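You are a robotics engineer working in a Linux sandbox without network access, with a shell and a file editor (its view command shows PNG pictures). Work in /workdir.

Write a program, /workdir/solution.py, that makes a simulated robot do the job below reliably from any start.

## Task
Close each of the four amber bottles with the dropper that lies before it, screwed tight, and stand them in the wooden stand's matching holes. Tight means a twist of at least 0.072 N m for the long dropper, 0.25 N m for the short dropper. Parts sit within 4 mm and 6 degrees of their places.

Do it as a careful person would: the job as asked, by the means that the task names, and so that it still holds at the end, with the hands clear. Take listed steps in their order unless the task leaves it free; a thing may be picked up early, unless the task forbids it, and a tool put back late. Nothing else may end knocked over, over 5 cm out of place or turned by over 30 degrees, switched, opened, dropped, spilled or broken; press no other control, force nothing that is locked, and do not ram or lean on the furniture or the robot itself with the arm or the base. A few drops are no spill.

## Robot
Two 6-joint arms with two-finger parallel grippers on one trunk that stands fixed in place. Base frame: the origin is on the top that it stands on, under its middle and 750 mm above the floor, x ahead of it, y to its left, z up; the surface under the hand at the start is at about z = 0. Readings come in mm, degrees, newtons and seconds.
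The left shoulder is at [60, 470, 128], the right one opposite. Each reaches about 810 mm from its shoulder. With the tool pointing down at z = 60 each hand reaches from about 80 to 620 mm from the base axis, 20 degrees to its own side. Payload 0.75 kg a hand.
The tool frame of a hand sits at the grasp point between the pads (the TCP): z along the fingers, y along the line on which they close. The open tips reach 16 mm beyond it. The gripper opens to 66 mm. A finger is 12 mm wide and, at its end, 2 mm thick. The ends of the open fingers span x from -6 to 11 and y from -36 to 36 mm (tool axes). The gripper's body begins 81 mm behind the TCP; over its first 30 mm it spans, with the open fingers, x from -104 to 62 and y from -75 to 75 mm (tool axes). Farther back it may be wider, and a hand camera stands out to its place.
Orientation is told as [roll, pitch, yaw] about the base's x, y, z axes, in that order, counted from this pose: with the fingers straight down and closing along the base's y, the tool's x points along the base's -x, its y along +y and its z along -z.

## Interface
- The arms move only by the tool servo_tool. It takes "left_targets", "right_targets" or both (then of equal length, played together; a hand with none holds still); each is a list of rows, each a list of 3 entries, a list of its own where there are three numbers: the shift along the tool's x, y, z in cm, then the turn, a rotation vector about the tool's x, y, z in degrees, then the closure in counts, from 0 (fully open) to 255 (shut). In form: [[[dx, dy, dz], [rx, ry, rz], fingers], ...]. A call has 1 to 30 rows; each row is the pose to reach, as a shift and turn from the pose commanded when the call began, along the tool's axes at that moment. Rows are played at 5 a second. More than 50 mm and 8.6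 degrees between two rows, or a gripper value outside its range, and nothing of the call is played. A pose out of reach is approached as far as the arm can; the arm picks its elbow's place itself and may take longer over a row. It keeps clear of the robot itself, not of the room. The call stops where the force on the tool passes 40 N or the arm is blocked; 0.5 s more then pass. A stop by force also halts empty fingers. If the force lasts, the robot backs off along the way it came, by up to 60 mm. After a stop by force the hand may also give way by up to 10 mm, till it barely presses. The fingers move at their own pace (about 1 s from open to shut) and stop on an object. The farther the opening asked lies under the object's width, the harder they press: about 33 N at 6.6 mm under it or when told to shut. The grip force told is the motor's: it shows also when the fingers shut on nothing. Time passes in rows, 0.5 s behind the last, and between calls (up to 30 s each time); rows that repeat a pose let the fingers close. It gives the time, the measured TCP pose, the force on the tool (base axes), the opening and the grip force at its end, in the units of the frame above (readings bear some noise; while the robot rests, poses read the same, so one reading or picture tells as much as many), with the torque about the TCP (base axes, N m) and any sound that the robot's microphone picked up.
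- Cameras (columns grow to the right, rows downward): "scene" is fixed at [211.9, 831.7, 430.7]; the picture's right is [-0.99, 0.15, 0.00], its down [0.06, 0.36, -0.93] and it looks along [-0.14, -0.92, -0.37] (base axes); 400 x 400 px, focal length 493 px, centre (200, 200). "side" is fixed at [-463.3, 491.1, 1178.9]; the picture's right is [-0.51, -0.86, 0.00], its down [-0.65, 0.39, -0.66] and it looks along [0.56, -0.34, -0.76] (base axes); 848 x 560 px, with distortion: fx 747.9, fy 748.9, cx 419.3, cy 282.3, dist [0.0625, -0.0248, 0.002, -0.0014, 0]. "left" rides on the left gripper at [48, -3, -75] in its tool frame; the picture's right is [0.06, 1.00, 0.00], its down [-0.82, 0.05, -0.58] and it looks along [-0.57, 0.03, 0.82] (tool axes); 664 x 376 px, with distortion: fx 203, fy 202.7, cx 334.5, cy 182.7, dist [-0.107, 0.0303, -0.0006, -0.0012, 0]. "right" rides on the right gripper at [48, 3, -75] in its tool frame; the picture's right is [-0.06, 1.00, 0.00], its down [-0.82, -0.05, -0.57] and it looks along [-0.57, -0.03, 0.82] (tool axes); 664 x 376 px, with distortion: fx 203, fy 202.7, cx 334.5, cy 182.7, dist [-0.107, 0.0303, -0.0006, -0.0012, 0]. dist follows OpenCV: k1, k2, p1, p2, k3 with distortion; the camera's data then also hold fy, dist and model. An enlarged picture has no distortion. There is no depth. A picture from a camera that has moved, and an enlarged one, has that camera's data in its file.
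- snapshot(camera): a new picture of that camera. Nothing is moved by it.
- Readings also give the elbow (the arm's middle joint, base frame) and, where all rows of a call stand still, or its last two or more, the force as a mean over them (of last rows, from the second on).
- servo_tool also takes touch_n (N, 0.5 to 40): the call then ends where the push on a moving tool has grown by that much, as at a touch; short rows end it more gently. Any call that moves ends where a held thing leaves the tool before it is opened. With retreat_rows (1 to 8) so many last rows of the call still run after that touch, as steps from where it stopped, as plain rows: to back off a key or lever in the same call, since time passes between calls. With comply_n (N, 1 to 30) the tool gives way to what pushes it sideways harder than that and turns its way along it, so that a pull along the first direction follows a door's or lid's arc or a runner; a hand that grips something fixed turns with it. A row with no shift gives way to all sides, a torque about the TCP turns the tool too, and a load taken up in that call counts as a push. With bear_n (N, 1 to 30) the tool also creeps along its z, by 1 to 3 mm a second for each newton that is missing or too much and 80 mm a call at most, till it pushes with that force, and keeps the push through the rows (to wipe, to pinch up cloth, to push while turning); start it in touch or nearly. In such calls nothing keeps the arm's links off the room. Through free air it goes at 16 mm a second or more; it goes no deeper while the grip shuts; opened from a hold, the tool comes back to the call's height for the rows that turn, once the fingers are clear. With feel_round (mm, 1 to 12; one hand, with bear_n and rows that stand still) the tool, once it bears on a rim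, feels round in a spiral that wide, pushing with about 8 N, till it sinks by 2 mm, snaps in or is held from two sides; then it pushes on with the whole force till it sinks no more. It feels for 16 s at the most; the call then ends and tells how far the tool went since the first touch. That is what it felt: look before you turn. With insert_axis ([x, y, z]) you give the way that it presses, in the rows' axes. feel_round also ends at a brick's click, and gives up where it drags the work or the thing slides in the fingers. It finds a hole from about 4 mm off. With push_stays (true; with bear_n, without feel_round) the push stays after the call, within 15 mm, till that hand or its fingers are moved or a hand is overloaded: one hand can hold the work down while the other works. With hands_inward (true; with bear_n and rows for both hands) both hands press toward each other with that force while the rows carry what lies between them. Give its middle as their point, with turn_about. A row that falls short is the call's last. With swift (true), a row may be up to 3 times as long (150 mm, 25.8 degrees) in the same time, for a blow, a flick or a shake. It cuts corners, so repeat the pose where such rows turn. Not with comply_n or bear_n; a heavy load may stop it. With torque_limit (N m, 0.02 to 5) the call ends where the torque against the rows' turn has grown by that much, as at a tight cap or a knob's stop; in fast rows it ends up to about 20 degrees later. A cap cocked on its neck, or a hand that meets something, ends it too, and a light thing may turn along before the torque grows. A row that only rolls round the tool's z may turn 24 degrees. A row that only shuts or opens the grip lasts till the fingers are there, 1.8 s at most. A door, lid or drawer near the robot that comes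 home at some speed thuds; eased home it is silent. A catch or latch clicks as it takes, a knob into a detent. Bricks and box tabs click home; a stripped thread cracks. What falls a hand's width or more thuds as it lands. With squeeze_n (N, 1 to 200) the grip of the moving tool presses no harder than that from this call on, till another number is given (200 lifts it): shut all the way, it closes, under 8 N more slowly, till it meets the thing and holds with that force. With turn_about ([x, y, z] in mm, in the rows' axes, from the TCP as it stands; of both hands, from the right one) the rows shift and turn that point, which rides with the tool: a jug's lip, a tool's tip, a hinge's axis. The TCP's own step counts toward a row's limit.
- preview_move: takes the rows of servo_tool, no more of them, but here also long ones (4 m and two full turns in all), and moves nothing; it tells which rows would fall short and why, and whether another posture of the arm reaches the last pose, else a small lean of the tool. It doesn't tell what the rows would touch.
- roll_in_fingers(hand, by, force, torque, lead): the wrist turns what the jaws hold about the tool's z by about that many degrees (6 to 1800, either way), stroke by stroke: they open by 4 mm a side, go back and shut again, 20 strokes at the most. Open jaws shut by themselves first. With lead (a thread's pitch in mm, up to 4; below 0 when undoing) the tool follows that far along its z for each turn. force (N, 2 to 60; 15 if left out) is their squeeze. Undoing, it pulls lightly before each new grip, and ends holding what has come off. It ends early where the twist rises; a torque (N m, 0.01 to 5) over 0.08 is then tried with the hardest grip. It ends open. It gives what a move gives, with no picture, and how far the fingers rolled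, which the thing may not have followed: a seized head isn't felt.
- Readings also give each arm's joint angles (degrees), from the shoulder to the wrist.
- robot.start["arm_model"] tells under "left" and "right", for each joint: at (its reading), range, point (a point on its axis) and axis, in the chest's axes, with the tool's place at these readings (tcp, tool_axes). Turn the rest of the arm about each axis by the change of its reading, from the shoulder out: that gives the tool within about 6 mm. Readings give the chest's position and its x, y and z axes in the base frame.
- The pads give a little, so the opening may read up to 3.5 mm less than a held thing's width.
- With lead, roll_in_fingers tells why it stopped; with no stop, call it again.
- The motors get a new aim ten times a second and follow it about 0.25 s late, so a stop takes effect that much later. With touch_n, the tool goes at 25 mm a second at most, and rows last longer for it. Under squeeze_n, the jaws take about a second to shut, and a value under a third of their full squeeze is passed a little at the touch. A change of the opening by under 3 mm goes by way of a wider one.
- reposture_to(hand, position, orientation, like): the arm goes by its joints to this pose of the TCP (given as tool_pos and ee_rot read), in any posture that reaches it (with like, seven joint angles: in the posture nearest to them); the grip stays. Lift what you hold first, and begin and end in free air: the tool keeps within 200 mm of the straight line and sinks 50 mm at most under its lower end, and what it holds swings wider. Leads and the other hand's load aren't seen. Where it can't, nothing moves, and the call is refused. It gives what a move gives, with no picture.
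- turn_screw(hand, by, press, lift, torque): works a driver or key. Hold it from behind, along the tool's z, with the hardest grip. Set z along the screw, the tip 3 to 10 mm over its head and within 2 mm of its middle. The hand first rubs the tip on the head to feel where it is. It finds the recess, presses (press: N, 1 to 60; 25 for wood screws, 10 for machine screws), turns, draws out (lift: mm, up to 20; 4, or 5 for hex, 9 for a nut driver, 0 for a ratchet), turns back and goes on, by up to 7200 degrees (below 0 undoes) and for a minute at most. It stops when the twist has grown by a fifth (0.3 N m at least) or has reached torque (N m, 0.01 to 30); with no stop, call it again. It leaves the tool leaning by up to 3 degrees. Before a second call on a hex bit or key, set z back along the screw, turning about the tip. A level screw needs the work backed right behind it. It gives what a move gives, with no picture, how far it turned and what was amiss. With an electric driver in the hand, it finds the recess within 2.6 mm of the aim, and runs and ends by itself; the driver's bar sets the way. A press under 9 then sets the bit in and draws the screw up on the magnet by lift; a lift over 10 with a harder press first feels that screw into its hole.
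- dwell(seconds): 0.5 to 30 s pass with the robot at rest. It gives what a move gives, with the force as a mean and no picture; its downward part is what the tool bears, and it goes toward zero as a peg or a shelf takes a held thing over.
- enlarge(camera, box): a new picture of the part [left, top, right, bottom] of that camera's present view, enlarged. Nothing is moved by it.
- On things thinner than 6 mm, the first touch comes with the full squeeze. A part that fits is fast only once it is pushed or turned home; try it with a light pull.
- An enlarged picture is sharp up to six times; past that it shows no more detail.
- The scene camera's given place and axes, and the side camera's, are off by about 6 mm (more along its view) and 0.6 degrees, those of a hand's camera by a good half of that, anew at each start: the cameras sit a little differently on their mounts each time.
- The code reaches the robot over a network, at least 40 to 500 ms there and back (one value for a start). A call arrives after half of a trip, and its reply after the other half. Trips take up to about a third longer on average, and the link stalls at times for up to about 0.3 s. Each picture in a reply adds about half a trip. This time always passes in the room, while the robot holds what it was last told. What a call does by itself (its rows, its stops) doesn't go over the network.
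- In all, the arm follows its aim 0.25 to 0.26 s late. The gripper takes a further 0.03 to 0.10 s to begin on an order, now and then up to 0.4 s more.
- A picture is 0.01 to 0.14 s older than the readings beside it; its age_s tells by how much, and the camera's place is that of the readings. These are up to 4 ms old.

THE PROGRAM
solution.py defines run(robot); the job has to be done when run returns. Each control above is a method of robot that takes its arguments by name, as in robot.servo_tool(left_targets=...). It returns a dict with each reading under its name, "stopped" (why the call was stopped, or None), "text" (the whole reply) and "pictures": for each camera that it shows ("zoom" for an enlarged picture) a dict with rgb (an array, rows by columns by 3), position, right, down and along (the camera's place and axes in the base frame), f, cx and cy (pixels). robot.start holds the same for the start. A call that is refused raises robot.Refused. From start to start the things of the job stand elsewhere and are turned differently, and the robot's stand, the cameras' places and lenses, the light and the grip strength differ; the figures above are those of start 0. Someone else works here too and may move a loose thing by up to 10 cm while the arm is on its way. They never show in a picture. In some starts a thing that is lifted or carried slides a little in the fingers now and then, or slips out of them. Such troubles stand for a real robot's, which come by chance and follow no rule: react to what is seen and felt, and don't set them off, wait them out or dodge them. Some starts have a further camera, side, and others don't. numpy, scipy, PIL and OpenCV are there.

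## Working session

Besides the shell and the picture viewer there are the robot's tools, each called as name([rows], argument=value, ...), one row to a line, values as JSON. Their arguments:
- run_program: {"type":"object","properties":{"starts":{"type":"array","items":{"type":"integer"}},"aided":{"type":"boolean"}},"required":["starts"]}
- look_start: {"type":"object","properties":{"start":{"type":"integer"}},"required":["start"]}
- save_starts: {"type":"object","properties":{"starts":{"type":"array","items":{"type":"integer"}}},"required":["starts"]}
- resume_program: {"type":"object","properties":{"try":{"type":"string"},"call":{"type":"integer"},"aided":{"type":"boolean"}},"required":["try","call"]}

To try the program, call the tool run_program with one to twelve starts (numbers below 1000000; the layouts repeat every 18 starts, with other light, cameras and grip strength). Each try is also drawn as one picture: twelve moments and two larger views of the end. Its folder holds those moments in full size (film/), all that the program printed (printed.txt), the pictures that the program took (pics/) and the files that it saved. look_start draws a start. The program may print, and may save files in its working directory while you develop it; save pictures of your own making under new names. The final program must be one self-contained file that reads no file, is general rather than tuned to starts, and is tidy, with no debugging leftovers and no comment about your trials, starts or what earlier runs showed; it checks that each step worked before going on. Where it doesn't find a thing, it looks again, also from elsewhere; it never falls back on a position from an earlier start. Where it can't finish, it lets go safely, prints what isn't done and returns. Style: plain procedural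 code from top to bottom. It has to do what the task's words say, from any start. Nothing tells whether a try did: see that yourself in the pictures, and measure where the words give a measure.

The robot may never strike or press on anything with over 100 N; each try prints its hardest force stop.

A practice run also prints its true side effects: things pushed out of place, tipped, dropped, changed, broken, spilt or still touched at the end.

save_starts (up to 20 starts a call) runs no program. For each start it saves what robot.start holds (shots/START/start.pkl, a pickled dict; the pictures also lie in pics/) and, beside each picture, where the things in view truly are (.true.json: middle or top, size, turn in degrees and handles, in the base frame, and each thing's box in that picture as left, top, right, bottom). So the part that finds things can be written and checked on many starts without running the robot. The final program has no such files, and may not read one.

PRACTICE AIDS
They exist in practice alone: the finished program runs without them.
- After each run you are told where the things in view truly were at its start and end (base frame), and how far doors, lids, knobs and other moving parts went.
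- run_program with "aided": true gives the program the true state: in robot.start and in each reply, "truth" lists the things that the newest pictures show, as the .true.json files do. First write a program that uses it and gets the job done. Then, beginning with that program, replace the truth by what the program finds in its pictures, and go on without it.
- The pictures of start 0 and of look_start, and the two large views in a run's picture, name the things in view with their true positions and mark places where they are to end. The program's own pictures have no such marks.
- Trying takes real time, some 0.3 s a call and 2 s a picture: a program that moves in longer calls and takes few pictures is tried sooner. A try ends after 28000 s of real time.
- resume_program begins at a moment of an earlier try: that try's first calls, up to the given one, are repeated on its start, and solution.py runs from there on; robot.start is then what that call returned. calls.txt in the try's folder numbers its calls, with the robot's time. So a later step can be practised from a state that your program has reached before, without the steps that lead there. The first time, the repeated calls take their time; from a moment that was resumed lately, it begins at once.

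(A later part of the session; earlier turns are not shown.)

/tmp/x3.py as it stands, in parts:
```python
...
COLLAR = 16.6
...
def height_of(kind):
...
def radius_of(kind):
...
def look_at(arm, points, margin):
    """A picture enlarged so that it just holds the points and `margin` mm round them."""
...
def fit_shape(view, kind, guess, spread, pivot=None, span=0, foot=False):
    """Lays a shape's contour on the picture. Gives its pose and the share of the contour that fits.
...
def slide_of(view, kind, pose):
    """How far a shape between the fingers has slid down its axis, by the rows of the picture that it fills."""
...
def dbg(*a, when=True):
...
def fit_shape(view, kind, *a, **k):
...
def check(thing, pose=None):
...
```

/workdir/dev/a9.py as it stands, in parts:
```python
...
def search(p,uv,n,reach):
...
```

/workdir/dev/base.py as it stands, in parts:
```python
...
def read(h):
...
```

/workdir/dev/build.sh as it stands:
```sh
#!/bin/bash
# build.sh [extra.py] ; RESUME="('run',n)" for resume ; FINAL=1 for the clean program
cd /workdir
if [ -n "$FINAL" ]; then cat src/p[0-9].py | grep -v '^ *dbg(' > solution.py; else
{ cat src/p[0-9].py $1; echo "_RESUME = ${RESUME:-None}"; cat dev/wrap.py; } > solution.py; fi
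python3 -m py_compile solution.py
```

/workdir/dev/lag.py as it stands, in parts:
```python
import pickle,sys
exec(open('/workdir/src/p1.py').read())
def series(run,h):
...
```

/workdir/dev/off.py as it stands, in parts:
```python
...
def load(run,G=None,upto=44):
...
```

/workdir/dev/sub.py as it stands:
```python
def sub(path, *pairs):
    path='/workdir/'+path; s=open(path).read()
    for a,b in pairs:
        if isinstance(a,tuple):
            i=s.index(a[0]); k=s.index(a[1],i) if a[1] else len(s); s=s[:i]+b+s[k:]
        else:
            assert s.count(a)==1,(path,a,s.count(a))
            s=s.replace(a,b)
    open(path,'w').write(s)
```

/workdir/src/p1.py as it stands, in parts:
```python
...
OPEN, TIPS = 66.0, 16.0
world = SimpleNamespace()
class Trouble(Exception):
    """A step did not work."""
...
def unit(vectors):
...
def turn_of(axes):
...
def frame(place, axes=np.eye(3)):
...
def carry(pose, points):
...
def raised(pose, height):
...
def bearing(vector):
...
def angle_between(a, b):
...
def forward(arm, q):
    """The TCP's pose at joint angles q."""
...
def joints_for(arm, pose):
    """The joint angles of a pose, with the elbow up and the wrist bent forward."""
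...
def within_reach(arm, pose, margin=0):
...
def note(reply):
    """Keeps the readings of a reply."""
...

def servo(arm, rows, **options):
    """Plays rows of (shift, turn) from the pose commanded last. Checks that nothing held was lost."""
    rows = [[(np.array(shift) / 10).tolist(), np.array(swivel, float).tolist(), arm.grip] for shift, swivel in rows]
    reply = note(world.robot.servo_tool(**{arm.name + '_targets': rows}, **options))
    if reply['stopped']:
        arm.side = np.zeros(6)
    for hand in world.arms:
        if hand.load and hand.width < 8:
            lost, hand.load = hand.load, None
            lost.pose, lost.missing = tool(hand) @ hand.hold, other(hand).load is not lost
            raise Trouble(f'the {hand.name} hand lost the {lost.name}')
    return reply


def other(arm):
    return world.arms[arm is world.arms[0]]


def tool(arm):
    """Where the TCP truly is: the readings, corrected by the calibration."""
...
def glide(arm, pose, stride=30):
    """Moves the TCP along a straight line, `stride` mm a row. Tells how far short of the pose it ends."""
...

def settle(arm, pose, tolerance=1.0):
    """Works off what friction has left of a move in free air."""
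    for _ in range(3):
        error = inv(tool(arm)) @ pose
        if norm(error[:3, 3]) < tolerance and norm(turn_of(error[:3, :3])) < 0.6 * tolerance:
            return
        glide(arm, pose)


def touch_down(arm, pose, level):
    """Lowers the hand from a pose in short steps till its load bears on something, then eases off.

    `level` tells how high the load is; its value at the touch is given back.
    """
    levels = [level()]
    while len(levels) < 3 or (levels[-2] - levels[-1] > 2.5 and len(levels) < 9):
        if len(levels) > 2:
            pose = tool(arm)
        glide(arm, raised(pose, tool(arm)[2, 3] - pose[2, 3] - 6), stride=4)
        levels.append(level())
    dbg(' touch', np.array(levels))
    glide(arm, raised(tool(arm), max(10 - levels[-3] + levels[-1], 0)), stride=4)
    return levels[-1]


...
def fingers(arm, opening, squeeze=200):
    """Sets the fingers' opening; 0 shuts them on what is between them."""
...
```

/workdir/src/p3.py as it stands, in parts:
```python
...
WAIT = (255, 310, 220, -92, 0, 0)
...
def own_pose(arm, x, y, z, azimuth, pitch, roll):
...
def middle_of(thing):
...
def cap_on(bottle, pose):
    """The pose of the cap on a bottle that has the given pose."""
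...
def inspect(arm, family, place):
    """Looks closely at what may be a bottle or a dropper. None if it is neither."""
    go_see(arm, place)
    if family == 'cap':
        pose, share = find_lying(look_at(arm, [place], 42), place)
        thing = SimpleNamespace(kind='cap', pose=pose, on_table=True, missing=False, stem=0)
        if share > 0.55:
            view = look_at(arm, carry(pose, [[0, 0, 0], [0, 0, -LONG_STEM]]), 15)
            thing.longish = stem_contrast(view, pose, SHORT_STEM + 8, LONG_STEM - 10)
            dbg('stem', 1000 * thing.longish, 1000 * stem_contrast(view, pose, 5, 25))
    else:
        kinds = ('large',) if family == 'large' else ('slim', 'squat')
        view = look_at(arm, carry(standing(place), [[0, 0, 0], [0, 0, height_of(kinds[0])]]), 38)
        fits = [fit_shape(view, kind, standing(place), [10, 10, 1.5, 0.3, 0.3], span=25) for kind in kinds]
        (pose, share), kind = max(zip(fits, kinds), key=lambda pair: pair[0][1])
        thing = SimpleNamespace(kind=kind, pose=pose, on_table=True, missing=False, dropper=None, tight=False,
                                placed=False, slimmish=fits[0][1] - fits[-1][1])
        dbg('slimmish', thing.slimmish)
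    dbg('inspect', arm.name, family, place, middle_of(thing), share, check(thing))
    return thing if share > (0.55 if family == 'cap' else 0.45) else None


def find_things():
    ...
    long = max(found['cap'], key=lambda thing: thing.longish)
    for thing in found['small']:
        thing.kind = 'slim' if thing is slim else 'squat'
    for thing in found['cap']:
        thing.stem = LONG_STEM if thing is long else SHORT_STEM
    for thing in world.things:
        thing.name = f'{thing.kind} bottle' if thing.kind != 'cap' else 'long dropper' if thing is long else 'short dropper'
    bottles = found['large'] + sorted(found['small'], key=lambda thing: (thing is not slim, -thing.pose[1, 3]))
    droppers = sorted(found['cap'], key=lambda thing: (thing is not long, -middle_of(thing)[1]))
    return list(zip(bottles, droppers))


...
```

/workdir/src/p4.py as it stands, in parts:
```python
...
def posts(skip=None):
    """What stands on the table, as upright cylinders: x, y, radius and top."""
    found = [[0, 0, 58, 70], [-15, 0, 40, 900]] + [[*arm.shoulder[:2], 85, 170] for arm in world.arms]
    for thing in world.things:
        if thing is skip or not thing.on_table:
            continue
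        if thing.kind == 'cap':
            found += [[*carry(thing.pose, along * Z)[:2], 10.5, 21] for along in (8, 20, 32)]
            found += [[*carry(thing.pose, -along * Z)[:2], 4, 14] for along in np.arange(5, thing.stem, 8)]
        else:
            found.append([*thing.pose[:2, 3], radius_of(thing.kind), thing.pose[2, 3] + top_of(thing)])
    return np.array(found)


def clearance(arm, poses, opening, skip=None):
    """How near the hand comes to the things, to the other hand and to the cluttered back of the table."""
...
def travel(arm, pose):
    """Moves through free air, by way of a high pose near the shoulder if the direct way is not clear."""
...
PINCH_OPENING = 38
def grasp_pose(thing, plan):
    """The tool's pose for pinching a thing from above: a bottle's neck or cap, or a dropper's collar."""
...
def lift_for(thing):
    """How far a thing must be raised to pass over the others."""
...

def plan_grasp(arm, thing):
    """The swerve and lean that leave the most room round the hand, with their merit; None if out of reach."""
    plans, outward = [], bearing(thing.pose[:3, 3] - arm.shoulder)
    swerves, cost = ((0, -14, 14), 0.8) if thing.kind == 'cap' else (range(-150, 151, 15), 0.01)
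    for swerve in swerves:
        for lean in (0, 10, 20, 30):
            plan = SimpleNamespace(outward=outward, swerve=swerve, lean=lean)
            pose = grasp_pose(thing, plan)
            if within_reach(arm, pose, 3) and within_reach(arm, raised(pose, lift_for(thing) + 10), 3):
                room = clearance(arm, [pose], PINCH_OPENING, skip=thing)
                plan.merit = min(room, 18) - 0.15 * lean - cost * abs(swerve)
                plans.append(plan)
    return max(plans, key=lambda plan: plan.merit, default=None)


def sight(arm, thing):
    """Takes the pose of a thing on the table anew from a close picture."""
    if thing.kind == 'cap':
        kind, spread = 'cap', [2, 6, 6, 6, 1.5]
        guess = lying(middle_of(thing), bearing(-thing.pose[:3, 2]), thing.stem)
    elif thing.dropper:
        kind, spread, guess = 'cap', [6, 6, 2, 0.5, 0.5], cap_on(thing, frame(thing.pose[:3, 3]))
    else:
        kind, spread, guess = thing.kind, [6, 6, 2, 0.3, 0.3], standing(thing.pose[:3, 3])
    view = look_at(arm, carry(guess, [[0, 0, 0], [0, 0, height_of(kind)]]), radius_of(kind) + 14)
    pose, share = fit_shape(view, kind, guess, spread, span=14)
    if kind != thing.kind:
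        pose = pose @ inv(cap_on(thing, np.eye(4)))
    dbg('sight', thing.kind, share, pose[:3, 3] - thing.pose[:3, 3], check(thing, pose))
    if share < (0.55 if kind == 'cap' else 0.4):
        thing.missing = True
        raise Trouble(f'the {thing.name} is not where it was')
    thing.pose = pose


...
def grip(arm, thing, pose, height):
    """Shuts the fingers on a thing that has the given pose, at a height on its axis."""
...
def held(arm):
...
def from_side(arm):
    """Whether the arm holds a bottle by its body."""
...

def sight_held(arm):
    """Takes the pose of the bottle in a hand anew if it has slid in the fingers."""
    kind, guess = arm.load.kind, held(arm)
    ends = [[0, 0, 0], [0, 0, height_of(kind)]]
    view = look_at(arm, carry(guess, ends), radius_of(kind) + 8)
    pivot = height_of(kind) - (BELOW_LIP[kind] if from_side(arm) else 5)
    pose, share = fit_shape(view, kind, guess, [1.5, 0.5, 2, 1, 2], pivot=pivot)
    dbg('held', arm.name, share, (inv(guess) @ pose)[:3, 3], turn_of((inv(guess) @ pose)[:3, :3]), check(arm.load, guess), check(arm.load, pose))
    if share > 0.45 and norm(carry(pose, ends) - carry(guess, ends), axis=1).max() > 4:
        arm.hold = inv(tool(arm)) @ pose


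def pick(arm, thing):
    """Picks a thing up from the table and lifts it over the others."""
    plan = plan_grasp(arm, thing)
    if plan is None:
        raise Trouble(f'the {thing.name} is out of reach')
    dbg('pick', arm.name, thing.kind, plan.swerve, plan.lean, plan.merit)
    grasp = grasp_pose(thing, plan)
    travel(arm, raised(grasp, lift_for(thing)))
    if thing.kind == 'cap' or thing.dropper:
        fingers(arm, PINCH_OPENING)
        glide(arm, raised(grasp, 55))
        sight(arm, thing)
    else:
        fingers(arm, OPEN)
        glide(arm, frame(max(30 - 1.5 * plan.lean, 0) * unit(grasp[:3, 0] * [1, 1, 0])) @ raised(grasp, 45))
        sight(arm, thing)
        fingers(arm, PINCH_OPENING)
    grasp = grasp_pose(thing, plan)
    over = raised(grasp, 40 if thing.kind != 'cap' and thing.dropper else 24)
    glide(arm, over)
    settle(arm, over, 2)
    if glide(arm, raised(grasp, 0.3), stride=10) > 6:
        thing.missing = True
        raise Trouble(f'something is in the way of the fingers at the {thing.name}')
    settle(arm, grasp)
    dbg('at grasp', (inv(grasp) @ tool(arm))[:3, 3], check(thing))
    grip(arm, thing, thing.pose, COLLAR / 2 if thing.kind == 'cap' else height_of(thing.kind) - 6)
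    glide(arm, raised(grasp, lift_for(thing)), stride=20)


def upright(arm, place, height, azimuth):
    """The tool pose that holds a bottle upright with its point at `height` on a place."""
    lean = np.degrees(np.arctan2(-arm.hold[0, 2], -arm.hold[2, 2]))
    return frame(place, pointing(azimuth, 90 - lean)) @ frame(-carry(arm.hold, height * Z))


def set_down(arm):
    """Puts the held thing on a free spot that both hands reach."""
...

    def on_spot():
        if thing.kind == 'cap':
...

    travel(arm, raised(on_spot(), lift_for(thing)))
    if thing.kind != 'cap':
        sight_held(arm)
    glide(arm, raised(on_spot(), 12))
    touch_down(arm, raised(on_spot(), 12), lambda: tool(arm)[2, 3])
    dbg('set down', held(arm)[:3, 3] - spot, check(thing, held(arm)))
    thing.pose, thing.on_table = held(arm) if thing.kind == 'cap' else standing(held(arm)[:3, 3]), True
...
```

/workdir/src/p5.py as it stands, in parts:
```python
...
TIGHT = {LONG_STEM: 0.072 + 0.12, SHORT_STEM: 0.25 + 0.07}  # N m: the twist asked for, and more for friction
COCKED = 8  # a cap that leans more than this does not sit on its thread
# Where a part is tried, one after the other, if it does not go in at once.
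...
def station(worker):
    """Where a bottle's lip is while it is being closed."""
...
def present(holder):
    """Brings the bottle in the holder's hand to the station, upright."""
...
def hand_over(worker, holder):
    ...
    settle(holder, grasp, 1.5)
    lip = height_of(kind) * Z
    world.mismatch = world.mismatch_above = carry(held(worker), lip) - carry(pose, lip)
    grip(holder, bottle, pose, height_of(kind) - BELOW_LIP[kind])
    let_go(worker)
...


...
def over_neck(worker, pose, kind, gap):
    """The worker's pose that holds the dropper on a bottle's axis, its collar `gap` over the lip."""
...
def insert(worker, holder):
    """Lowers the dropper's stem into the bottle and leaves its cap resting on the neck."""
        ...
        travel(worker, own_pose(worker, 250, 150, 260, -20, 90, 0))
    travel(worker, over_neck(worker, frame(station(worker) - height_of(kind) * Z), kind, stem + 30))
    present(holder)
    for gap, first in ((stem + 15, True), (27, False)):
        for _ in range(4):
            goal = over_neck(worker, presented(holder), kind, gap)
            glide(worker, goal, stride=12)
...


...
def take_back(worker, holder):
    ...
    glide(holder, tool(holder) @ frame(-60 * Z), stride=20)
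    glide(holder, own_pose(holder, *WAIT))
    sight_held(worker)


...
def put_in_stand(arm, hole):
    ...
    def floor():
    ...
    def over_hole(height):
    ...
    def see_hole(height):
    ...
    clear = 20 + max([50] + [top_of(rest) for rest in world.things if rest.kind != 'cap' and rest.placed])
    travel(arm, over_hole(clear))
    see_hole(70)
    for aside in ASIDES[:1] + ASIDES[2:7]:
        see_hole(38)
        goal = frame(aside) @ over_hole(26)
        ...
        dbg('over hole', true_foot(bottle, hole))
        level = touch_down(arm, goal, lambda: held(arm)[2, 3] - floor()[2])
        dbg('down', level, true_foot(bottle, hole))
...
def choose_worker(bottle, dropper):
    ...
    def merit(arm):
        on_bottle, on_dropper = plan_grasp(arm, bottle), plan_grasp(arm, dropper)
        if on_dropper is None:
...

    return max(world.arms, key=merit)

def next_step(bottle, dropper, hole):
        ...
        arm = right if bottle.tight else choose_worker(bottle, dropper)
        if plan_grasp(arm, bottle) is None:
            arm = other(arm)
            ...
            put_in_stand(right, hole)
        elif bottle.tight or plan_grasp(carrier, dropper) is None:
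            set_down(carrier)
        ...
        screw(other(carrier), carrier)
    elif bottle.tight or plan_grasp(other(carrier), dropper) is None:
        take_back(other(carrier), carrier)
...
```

```bash
cd /workdir && grep -h TROUBLE runs/01[012]*/dbg.txt | sed 's/^\[[^]]*\] //' | sort | uniq -c; python3 - <<'E'
import sys; sys.path.insert(0,'dev')
from sub import sub
sub('src/p1.py',
(('def servo(','def other('),'''def as_rows(arm, steps):
    """The robot's form of a list of (shift, turn) steps."""
    return {arm.name + '_targets': [[(np.array(shift) / 10).tolist(), np.array(swivel, float).tolist(), arm.grip]
                                    for shift, swivel in steps]}


def servo(arm, steps, **options):
    """Plays steps of (shift, turn) from the pose commanded last. Checks that nothing held was lost."""
    reply = note(world.robot.servo_tool(**as_rows(arm, steps), **options))
    if reply['stopped']:
        arm.side = np.zeros(6)
    for hand in world.arms:
        if hand.load and hand.width < 5:
            lost, hand.load = hand.load, None
            lost.pose, lost.missing = tool(hand) @ hand.hold, other(hand).load is not lost
            if lost.missing and lost.kind != 'cap' and lost.dropper and not lost.tight:
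                lost.dropper.missing, lost.dropper = True, None
            raise Trouble(f'the {hand.name} hand lost the {lost.name}')
    return reply


'''),
('''def settle(''','''def allowed(arm, *poses):
    """Whether the robot would let the hand pass through the poses, or hold it off its own body."""
    stops = [arm.read] + [joints_for(arm, pose) - arm.offset for pose in poses]
    steps = [inv(forward(arm, arm.read)) @ forward(arm, q)
             for a, b in zip(stops, stops[1:]) for q in np.linspace(a, b, 6)[1:]]
    reply = world.robot.preview_move(**as_rows(arm, [(step[:3, 3], turn_of(step[:3, :3])) for step in steps]))
    dbg('preview', reply['text'][:200], when='fall short' in reply['text'])
    return 'fall short' not in reply['text']


def settle('''),
(('def touch_down(','        if len(levels) > 2:'),'''def touch_down(arm, pose, level, lowest=-np.inf):
    """Lowers the hand from a pose in short steps till its load bears on something, then eases off.

    `level` tells how high the load is, and `lowest` where that is low enough. Gives the last level.
    """
    levels = [level()]
    while len(levels) < 3 or (levels[-2] - levels[-1] > 2.5 and levels[-1] > lowest and len(levels) < 11):
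'''))
sub('src/p3.py',
("thing = SimpleNamespace(kind='cap', pose=pose, on_table=True, missing=False, stem=0)","thing = SimpleNamespace(kind='cap', pose=pose, on_table=True, missing=False, blocked=[], stem=0)"),
("""on_table=True, missing=False, dropper=None, tight=False,
                                placed=False,""","""on_table=True, missing=False, blocked=[], dropper=None,
                                tight=False, placed=False,"""))
sub('src/p4.py',
("[[*arm.shoulder[:2], 85, 170] for","[[*arm.shoulder[:2], 55, 170] for"),
(('def plan_grasp(','def sight('),'''def grasp_plans(arm, thing):
    """The swerves and leans with which the arm reaches a thing, those with the most room round the hand first."""
    plans, outward = [], bearing(thing.pose[:3, 3] - arm.shoulder)
    swerves, cost = ((0, -14, 14), 0.8) if thing.kind == 'cap' else (range(-150, 151, 15), 0.01)
    for swerve in swerves:
        for lean in (0, 10, 20, 30):
            plan = SimpleNamespace(outward=outward, swerve=swerve, lean=lean)
            pose = grasp_pose(thing, plan)
            if within_reach(arm, pose, 3) and within_reach(arm, raised(pose, lift_for(thing) + 10), 3):
                room = clearance(arm, [pose], PINCH_OPENING, skip=thing)
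                failures = sum(angle_between(pose[:3, 0], axes[:, 0]) < 8 for axes in thing.blocked)
                plan.merit = min(room, 18) - 0.15 * lean - cost * abs(swerve) - 6 * failures
                plans.append(plan)
    return sorted(plans, key=lambda plan: -plan.merit)


'''),
(('def sight_held(','def upright('),'''def sight_held(arm):
    """Takes the pose of the thing in a hand anew if it has slid or turned in the fingers."""
    thing = arm.load
    if thing.kind == 'cap' or from_side(arm):
        kind, part = thing.kind, np.eye(4)
    elif thing.tight:
        kind, part = 'cap', cap_on(thing, np.eye(4))
    else:
        return
    ends = [[0, 0, 0], [0, 0, height_of(kind)]]
    view = look_at(arm, carry(held(arm) @ part, ends + [[0, 0, -20]]), radius_of(kind) + 8)
    slide = slide_of(view, kind, held(arm) @ part)
    dbg('slide', arm.name, thing.kind, float(slide), arm.width, check(thing, held(arm)))
    if slide > 2.5:
        arm.hold = arm.hold @ frame(-(slide + 1) * Z)
    if from_side(arm):
        guess = held(arm)
        pose, share = fit_shape(view, kind, guess, [1.5, 0.5, 2, 1, 2], pivot=inv(arm.hold)[2, 3])
        dbg('held', arm.name, share, (inv(guess) @ pose)[:3, 3], turn_of((inv(guess) @ pose)[:3, :3]), check(arm.load, guess), check(arm.load, pose))
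        if share > 0.6 and angle_between(pose[:3, 2], guess[:3, 2]) > 3.5:
            arm.hold = inv(tool(arm)) @ pose


def pick(arm, thing):
    """Picks a thing up from the table and lifts it over the others."""
    plans, lift = grasp_plans(arm, thing), lift_for(thing)
    if plans:
        travel(arm, raised(grasp_pose(thing, plans[0]), lift))
    for plan in plans:
        grasp = grasp_pose(thing, plan)
        if allowed(arm, raised(grasp, lift), grasp):
            break
    else:
        raise Trouble(f'the {thing.name} is out of reach')
    dbg('pick', arm.name, thing.kind, plan.swerve, plan.lean, plan.merit)
    if plan is not plans[0]:
        travel(arm, raised(grasp, lift))
    if thing.kind == 'cap' or thing.dropper:
        fingers(arm, PINCH_OPENING)
        glide(arm, raised(grasp, 55))
        sight(arm, thing)
    else:
        fingers(arm, OPEN)
        glide(arm, frame(max(30 - 1.5 * plan.lean, 0) * unit(grasp[:3, 0] * [1, 1, 0])) @ raised(grasp, 45))
        sight(arm, thing)
        fingers(arm, PINCH_OPENING)
    grasp = grasp_pose(thing, plan)
    over = raised(grasp, 40 if thing.kind != 'cap' and thing.dropper else 24)
    glide(arm, over)
    settle(arm, over, 2)
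    if all(glide(arm, raised(grasp, 0.3), stride=10) > 6 for _ in range(2)):
        thing.missing = True
        thing.blocked.append(grasp[:3, :3])
        raise Trouble(f'something is in the way of the fingers at the {thing.name}')
    settle(arm, grasp)
    dbg('at grasp', (inv(grasp) @ tool(arm))[:3, 3], check(thing))
    grip(arm, thing, thing.pose, COLLAR / 2 if thing.kind == 'cap' else height_of(thing.kind) - 6)
    glide(arm, raised(grasp, lift), stride=20)
    if thing.kind != 'cap':
        sight_held(arm)


'''),
('''    if thing.kind != 'cap':
        sight_held(arm)
    glide(arm, raised(on_spot(), 12))
    touch_down(arm, raised(on_spot(), 12), lambda: tool(arm)[2, 3])
''','''    sight_held(arm)
    glide(arm, raised(on_spot(), 18))
    touch_down(arm, raised(on_spot(), 18), lambda: tool(arm)[2, 3])
'''))
sub('src/p5.py',
('''    world.mismatch = world.mismatch_above = carry(held(worker), lip) - carry(pose, lip)
''','''    world.mismatch = world.mismatch_above = np.clip(carry(held(worker), lip) - carry(pose, lip), -MISMATCH, MISMATCH)
'''),
("COCKED = 8 ","MISMATCH = np.array([12, 12, 4])  # the arms differ by no more than this; the rest is a slide in the fingers\nCOCKED = 8 "),
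('''kind, stem + 30))
    present(holder)
''','''kind, stem + 30))
    sight_held(worker)
    glide(worker, over_neck(worker, frame(station(worker) - height_of(kind) * Z), kind, stem + 30))
    present(holder)
'''),
('''    glide(holder, own_pose(holder, *WAIT))
    sight_held(worker)
''','''    glide(holder, own_pose(holder, *WAIT))
'''),
('''    travel(arm, over_hole(clear))
    see_hole(70)
''','''    travel(arm, over_hole(clear))
    sight_held(arm)
    see_hole(70)
'''),
("lambda: held(arm)[2, 3] - floor()[2])","lambda: held(arm)[2, 3] - floor()[2], lowest=2)"),
(('''        on_bottle, on_dropper = plan_grasp''','''    return max(world.arms, key=merit)'''),'''        on_bottle, on_dropper = grasp_plans(arm, bottle), grasp_plans(arm, dropper)
        if not on_dropper:
            return -1000
        return min(on_dropper[0].merit, on_bottle[0].merit if on_bottle else 0, 12) + 3 * (arm.name == 'right')

'''),
("if plan_grasp(arm, bottle) is None:","if not grasp_plans(arm, bottle):"),
("plan_grasp(carrier, dropper) is None","not grasp_plans(carrier, dropper)"),
("plan_grasp(other(carrier), dropper) is None","not grasp_plans(other(carrier), dropper)"))
E
grep -h "line up" runs/012*/dbg.txt | head -3; python3 - <<'E'
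import pickle,glob,numpy as np,re
np.set_printoptions(precision=1,suppress=True)
for f in sorted(glob.glob('/workdir/runs/012*/dbg.txt')):
    S=[re.findall(r'side \S+ \[(.*?)\]',l) for l in open(f)]; S=[[float(x) for x in s[0].split()] for s in S if s][1::2]
    print(f[-15:-8],*[np.array(s) for s in S])
E
```

```text
      1 TROUBLE something is in the way of the fingers at the short dropper
      6 TROUBLE something is in the way of the fingers at the slim bottle
      4 TROUBLE the collar does not go over the neck
      1 TROUBLE the dropper is not on the large bottle
      1 TROUBLE the large bottle does not go into its hole
      2 TROUBLE the large bottle has not gone into its hole
     11 TROUBLE the left hand lost the large bottle
      4 TROUBLE the left hand lost the slim bottle
      2 TROUBLE the long dropper is nowhere to be seen
      3 TROUBLE the right arm was stopped
      1 TROUBLE the slim bottle has not gone into its hole
      5 TROUBLE the squat bottle has not gone into its hole
      1 TROUBLE the squat bottle is not where it was
      4 TROUBLE the stem and the neck are not seen clearly
      2 TROUBLE the stem does not line up with the neck
[115 206s] line up [ 1.3  3.2 -0. ] [ 0.4  3.3 -0.1] [  0.2 -11.2  -1.4] 104.28 <gap 108.4 xy [-1.  7.] tilt 1/1 yaw 40>
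[118 208s] line up [ 0.7  0.7 -0. ] [ 0.3  1.  -0. ] [ -0.3 -11.5  -1.4] 103.89 <gap 108.4 xy [-2.  5.] tilt 1/1 yaw 40>
[121 211s] line up [-0.4 -0.6  0. ] [-0.4 -0.6  0. ] [ -0.2 -11.4  -1.4] 28.31 <gap 32.4 xy [-2.  1.] tilt 2/1 yaw 39>
start21 [0.2 5.9 1.4] [-1.   3.3  2.6] [0.2 2.6 1.5] [ 0.2 -4.3 -0.9]
start24 [-0.9 -1.   0.4] [-2.4  4.3  3.4] [-1.9  4.4  4. ] [-0.2 -0.1  3.7]
start27 [0.2 1.5 5.6] [1.5 3.9 2.9] [1.8 3.2 4.4] [-2.6 -0.1 -2.6]
start29 [-1.4  3.   1.5] [-1.7  1.1  3.1] [-2.2  1.6  1.6] [-2.2  3.   1.1]
start30 [-1.5  4.7 -0.8] [-1.8  2.5  4.2] [ 1.5 -1.3  0.5]
start32 [2.2 0.7 0.4] [ 2.7 -0.9  2.7] [3.3 1.3 4.2] [-4.5  4.7  1.6]
start35 [-4.7 12.3  3.2] [-0.5  0.6  3.6] [-1.8  2.6  2.5] [-2.1  1.3  2. ]
start36 [-1.4  2.8  3.2] [-1.6 -2.1  0.6] [-1.8 -2.4  2.9] [ 1.1 -0.2  2.4]
start37 [-0.9  1.5  2.5] [-0.1  2.6  5.1] [-0.9 -0.4  3.1] [-1.7 -0.1  0.5]
start40 [ 0.5 -1.8 -0.2] [0.3 2.7 3.3] [-0.   2.5  3.1] [0.  2.  4.5]
start43 [-0.3 -0.8  2.2] [-1.5  4.9  5.8] [-2.   5.2  6.5] [-0.3  0.5  0.5]
start49 [-3.5  0.6  0.6] [-3.3 -1.9  1.2] [ 1.7 -1.3  5.3] [ 2.4 -0.4  4.7]
```

```bash
cd /workdir && python3 - <<'E'
import pickle,glob,numpy as np,re
np.set_printoptions(precision=1,suppress=True,linewidth=200)
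R=[]
for f in sorted(glob.glob('/workdir/runs/012*/dbg.txt')):
    L=open(f).read().split('\n'); out=[]
    for i,l in enumerate(L):
        if 'line up' in l and 'over lip' in L[i+1]:
            m=re.search(r'stem \w+ (\S+) \S+ \[.*?\] \[(.*?)\]',L[i-1]); z=float(m[2].split()[2])
            g=re.search(r'\] (\S+) <gap (\S+)',l); d=float(g[1])-float(g[2])
            lev=[float(x.split()[3]) for x in L[i:i+40] if '] touched' in x]
            R.append((z,d)); out.append(f'sh{m[1]} z{z:+.1f} d{d:+.1f} L{min(lev):.0f} |')
    print(f[-15:-8],*out)
R=np.array(R); print(R.mean(0),R.std(0),(R[:,1]-R[:,0]).mean(),(R[:,1]-R[:,0]).std(),np.corrcoef(R.T)[0,1])
E
```

```text
start21 sh0.33 z-4.8 d-4.1 L-14 | sh0.46 z+1.6 d-2.0 L-10 | sh0.35 z-4.8 d-5.6 L-14 | sh0.3 z-5.1 d-4.3 L-13 |
start24 sh0.33 z-4.2 d-3.6 L-14 | sh0.38 z-4.3 d-1.2 L-12 | sh0.38 z-4.8 d-1.8 L-12 | sh0.46 z+0.5 d-1.7 L-12 |
start27 sh0.25 z-1.0 d-1.9 L-14 | sh0.3 z-6.6 d-4.9 L-14 | sh0.3 z-5.0 d-5.4 L-14 | sh0.54 z-2.8 d-4.6 L-12 |
start29 sh0.46 z-8.8 d-3.2 L-13 | sh0.46 z-4.8 d+1.1 L-7 | sh0.35 z-9.8 d-5.8 L-13 | sh0.39 z-8.6 d-6.3 L-14 |
start30 sh0.5 z-10.1 d-5.9 L-16 | sh0.51 z-2.1 d-1.1 L-9 | sh0.34 z-4.4 d-4.1 L-13 |
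start32 sh0.45 z-1.4 d-2.5 L-13 | sh0.47 z-2.2 d-2.3 L-12 | sh0.28 z-0.8 d-1.4 L-4 | sh0.29 z+1.4 d-0.9 L-11 | sh0.46 z-2.6 d-0.6 L-10 |
start35 sh0.4 z-2.7 d-4.5 L-13 | sh0.49 z-7.2 d-4.2 L-12 | sh0.36 z-4.9 d-3.0 L-11 | sh0.41 z-2.8 d-2.8 L-11 |
start36 sh0.47 z-7.9 d-5.0 L-14 | sh0.52 z-6.8 d-4.3 L-13 | sh0.51 z-2.1 d-1.4 L-10 | sh0.34 z+2.8 d+0.0 L-10 |
start37 sh0.42 z-2.1 d-4.2 L-14 | sh0.32 z+2.0 d-1.2 L-10 | sh0.39 z-1.6 d+0.5 L-9 | sh0.37 z-0.9 d-2.4 L-13 |
start40 sh0.38 z-2.9 d-3.3 L-13 | sh0.4 z-5.1 d-3.2 L-13 | sh0.34 z-4.7 d-3.2 L-12 | sh0.52 z-0.2 d-1.5 L-10 |
start43 sh0.26 z-4.1 d-3.2 L-12 | sh0.35 z-3.3 d-0.7 L-10 | sh0.29 z-5.1 d-3.5 L-12 | sh0.33 z-5.5 d-3.2 L-12 |
start49 sh0.39 z-8.9 d-2.9 L-13 | sh0.31 z-3.7 d-1.2 L-11 | sh0.31 z+0.1 d-0.2 L-11 | sh0.2 z+1.9 d-1.0 L-11 |
[-3.6 -2.8] [3.1 1.8] 0.7741666666666679 2.350733780238748 0.6721398459327398
```

```bash
cd /workdir && python3 - <<'E'
import sys; sys.path.insert(0,'dev')
from sub import sub
sub('src/p5.py',
(("    lip = height_of(kind) * Z\n    world.mismatch = world","    grip(holder"),'''    mismatch = carry(held(worker), height_of(kind) * Z) - carry(pose, height_of(kind) * Z)
    mismatch[2] = min(mismatch[2], 0)  # a bottle that hangs lower than the worker knows has slid in its fingers
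    world.mismatch = world.mismatch_above = mismatch
'''),
("MISMATCH = np.array([12, 12, 4])  # the arms differ by no more than this; the rest is a slide in the fingers\n",""),
(('''    travel(worker, over_neck(worker, frame(station''','''    present(holder)
    for gap'''),'''    foot = frame(station(worker) - height_of(kind) * Z)
    travel(worker, over_neck(worker, foot, kind, stem + 30))
    sight_held(worker)
    if carry(held(worker), -stem * Z)[2] < station(worker)[2] + 22:
        glide(worker, over_neck(worker, foot, kind, stem + 30))
'''))
E
dev/build.sh && cp solution.py dev/sol_014.py && grep -n "plan_grasp" src/*.py; python3 - <<'E'
import pickle
L=pickle.load(open('/workdir/dev/layouts.pkl','rb')); print(type(L), (list(L.items())[0] if isinstance(L,dict) else L[0]))
E
```

```text
<class 'dict'> (0, [{'name': 'large dropper bottle', 'centre': [65.0, 204.0, 56.0], 'size': [42.0, 42.0, 111.0], 'yaw': -177.0, 'tilt': 0, 'foot_top_z': [0.0, 111.0]}, {'name': 'slim dropper bottle', 'centre': [284.0, 280.0, 29.0], 'size': [25.0, 25.0, 58.0], 'yaw': -142.0, 'tilt': 0, 'foot_top_z': [0.0, 58.0], 'box': [265, 57, 287, 75]}, {'name': 'squat dropper bottle', 'centre': [217.0, 357.0, 28.0], 'size': [28.0, 28.0, 56.0], 'yaw': -135.0, 'tilt': 0, 'foot_top_z': [0.0, 57.0], 'box': [311, -4, 332, 24]}, {'name': 'squat dropper bottle', 'centre': [132.0, 9.0, 28.0], 'size': [28.0, 28.0, 56.0], 'yaw': 111.0, 'tilt': 0, 'foot_top_z': [0.0, 57.0], 'box': [-292, -286, 20, -68]}, {'name': 'long dropper', 'centre': [172.0, 251.0, 8.0], 'size': [21.0, 21.0, 129.0], 'yaw': -80.0, 'tilt': 85, 'foot_top_z': [-12.0, 28.0], 'box': [204, -120, 261, 35]}, {'name': 'short dropper', 'centre': [193.0, 118.0, 10.0], 'size': [21.0, 21.0, 76.0], 'yaw': -137.0, 'tilt': 90, 'foot_top_z': [-4.0, 25.0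], 'box': [139, -31, 166, 29]}, {'name': 'short dropper', 'centre': [294.0, 105.0, 10.0], 'size': [21.0, 21.0, 75.0], 'yaw': -108.0, 'tilt': 90, 'foot_top_z': [-4.0, 25.0], 'box': [168, 57, 186, 106]}, {'name': 'short dropper', 'centre': [183.0, -111.0, 10.0], 'size': [21.0, 21.0, 75.0], 'yaw': -111.0, 'tilt': 90, 'foot_top_z': [-4.0, 25.0], 'box': [-235, -143, -47, 15]}, {'name': 'oil pump', 'centre': [512.0, -520.0, 183.0], 'moves': 'slides', 'axis': [0.0, 0.0, -1.0], 'now': -0.0, 'shut_open': [0.0, 15.0], 'box': [-941, 336, -611, 429]}, {'name': 'jojoba pump bottle', 'centre': [525.0, -520.0, 80.0], 'size': [72.0, 72.0, 159.0], 'yaw': -90.0, 'tilt': 0, 'foot_top_z': [0.0, 159.0], 'box': [-767, 281, -465, 368]}, {'name': 'small beaker', 'centre': [350.0, -550.0, 34.0], 'size': [54.0, 51.0, 68.0], 'yaw': -60.0, 'tilt': 0, 'foot_top_z': [0.0, 68.0], 'box': [-895, 46, -380, 152]}, {'name': 'wooden bottle stand', 'centre': [350.0, -360.0, 12.0], 'size': [214.0, 64.0, 24.0], 'yaw': -90.0, 'tilt': 0, 'foot_top_z': [0.0, 24.0], 'box': [-565, 45, 22, 154]}, {'name': 'small funnel', 'centre': [448.0, -653.0, 25.0], 'size': [54.0, 46.0, 50.0], 'yaw': -50.0, 'tilt': 180, 'foot_top_z': [0.0, 50.0], 'box': [-717, 158, -310, 211]}, {'name': 'glass stirring rod', 'centre': [215.0, -500.0, 3.0], 'size': [150.0, 6.0, 6.0], 'yaw': -82.0, 'tilt': 0, 'foot_top_z': [0.0, 6.0]}, {'name': 'perfume cap', 'centre': [463.0, 184.0, 159.0], 'size': [27.0, 26.0, 30.0], 'yaw': -82.0, 'tilt': 0, 'foot_top_z': [144.0, 174.0]}, {'name': 'large beaker', 'centre': [540.0, -685.0, 48.0], 'size': [75.0, 71.0, 95.0], 'yaw': 110.0, 'tilt': 0, 'foot_top_z': [0.0, 95.0], 'box': [-903, 239, -491, 342]}])
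```

```bash
cd /workdir && python3 - <<'E'
import pickle,numpy as np
L=pickle.load(open('/workdir/dev/layouts.pkl','rb'))
for k,T in L.items():
    B=[t for t in T if 'dropper bottle' in t['name']]; D=[t for t in T if t['name'].endswith('dropper')]
    print(k,' '.join(f"{t['name'][:2]}({t['centre'][0]:.0f},{t['centre'][1]:.0f})" for t in B),'|',' '.join(f"{t['size'][2]:.0f}({t['centre'][0]:.0f},{t['centre'][1]:.0f})" for t in D))
E
```

```text
0 la(65,204) sl(284,280) sq(217,357) sq(132,9) | 129(172,251) 76(193,118) 75(294,105) 75(183,-111)
1 la(98,310) sl(266,245) sq(406,10) sq(245,-72) | 129(220,323) 76(380,272) 75(362,186) 75(284,-4)
2 la(186,357) sl(332,443) sq(177,-15) sq(385,-140) | 129(280,299) 76(305,228) 75(253,114) 75(341,-64)
3 la(279,344) sl(272,188) sq(272,111) sq(228,-56) | 129(221,271) 76(366,243) 75(235,110) 75(284,-100)
4 la(179,351) sl(189,127) sq(203,-61) sq(293,-106) | 129(134,300) 76(281,212) 75(270,108) 75(376,-92)
5 la(272,415) sl(96,198) sq(352,62) sq(101,59) | 129(267,348) 76(226,205) 75(271,93) 75(169,-104)
6 la(196,395) sl(277,443) sq(164,-18) sq(152,49) | 129(227,334) 76(224,240) 75(237,92) 75(195,-100)
7 la(166,202) sl(237,418) sq(419,273) sq(195,6) | 129(238,315) 76(320,248) 75(325,168) 75(300,11)
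8 la(255,432) sl(65,278) sq(83,54) sq(119,-148) | 129(228,318) 76(214,158) 75(171,61) 75(136,-94)
9 la(262,491) sl(133,103) sq(130,272) sq(296,110) | 129(250,411) 76(257,264) 75(250,180) 75(397,-5)
10 la(132,72) sl(216,175) sq(265,3) sq(403,15) | 129(187,250) 76(330,274) 75(384,153) 75(355,58)
11 la(347,448) sl(214,166) sq(403,116) sq(164,174) | 129(296,398) 76(360,251) 75(312,166) 75(328,8)
12 la(212,327) sl(179,419) sq(216,228) sq(145,50) | 129(285,408) 76(290,330) 75(292,208) 75(246,38)
13 la(185,246) sl(352,447) sq(304,-90) sq(412,-29) | 129(248,365) 76(285,256) 75(197,56) 75(332,30)
14 la(256,440) sl(361,2) sq(335,-59) sq(148,-60) | 129(229,363) 76(226,217) 75(316,121) 75(255,-60)
15 la(222,493) sl(148,63) sq(252,264) sq(288,5) | 129(275,397) 76(207,172) 75(353,156) 75(364,-8)
16 la(198,280) sl(297,55) sq(303,-120) sq(110,38) | 129(235,379) 76(392,241) 75(198,48) 75(250,-22)
17 la(421,425) sl(207,220) sq(88,-46) sq(311,-41) | 129(298,366) 76(307,201) 75(161,55) 75(262,36)
```

```bash
cd /workdir && python3 - <<'E'
import sys; sys.path.insert(0,'dev')
from sub import sub
sub('src/p3.py',("(thing is not long, -middle_of(thing)[1])","(thing is not long, -thing.pose[1, 3])"))
E
dev/build.sh && cp solution.py dev/sol_014.py && python3 - <<'E'
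import ast,builtins
src=open('/workdir/solution.py').read(); t=ast.parse(src)
G={}; exec(compile(src,'s','exec'),G)
import dis,types
def names(c):
    for i in dis.get_instructions(c):
        if i.opname=='LOAD_GLOBAL': yield i.argval
    for k in c.co_consts:
        if isinstance(k,types.CodeType): yield from names(k)
print({n for n in names(compile(src,'s','exec')) if n not in G and not hasattr(builtins,n)})
E
```

```text
set()
```

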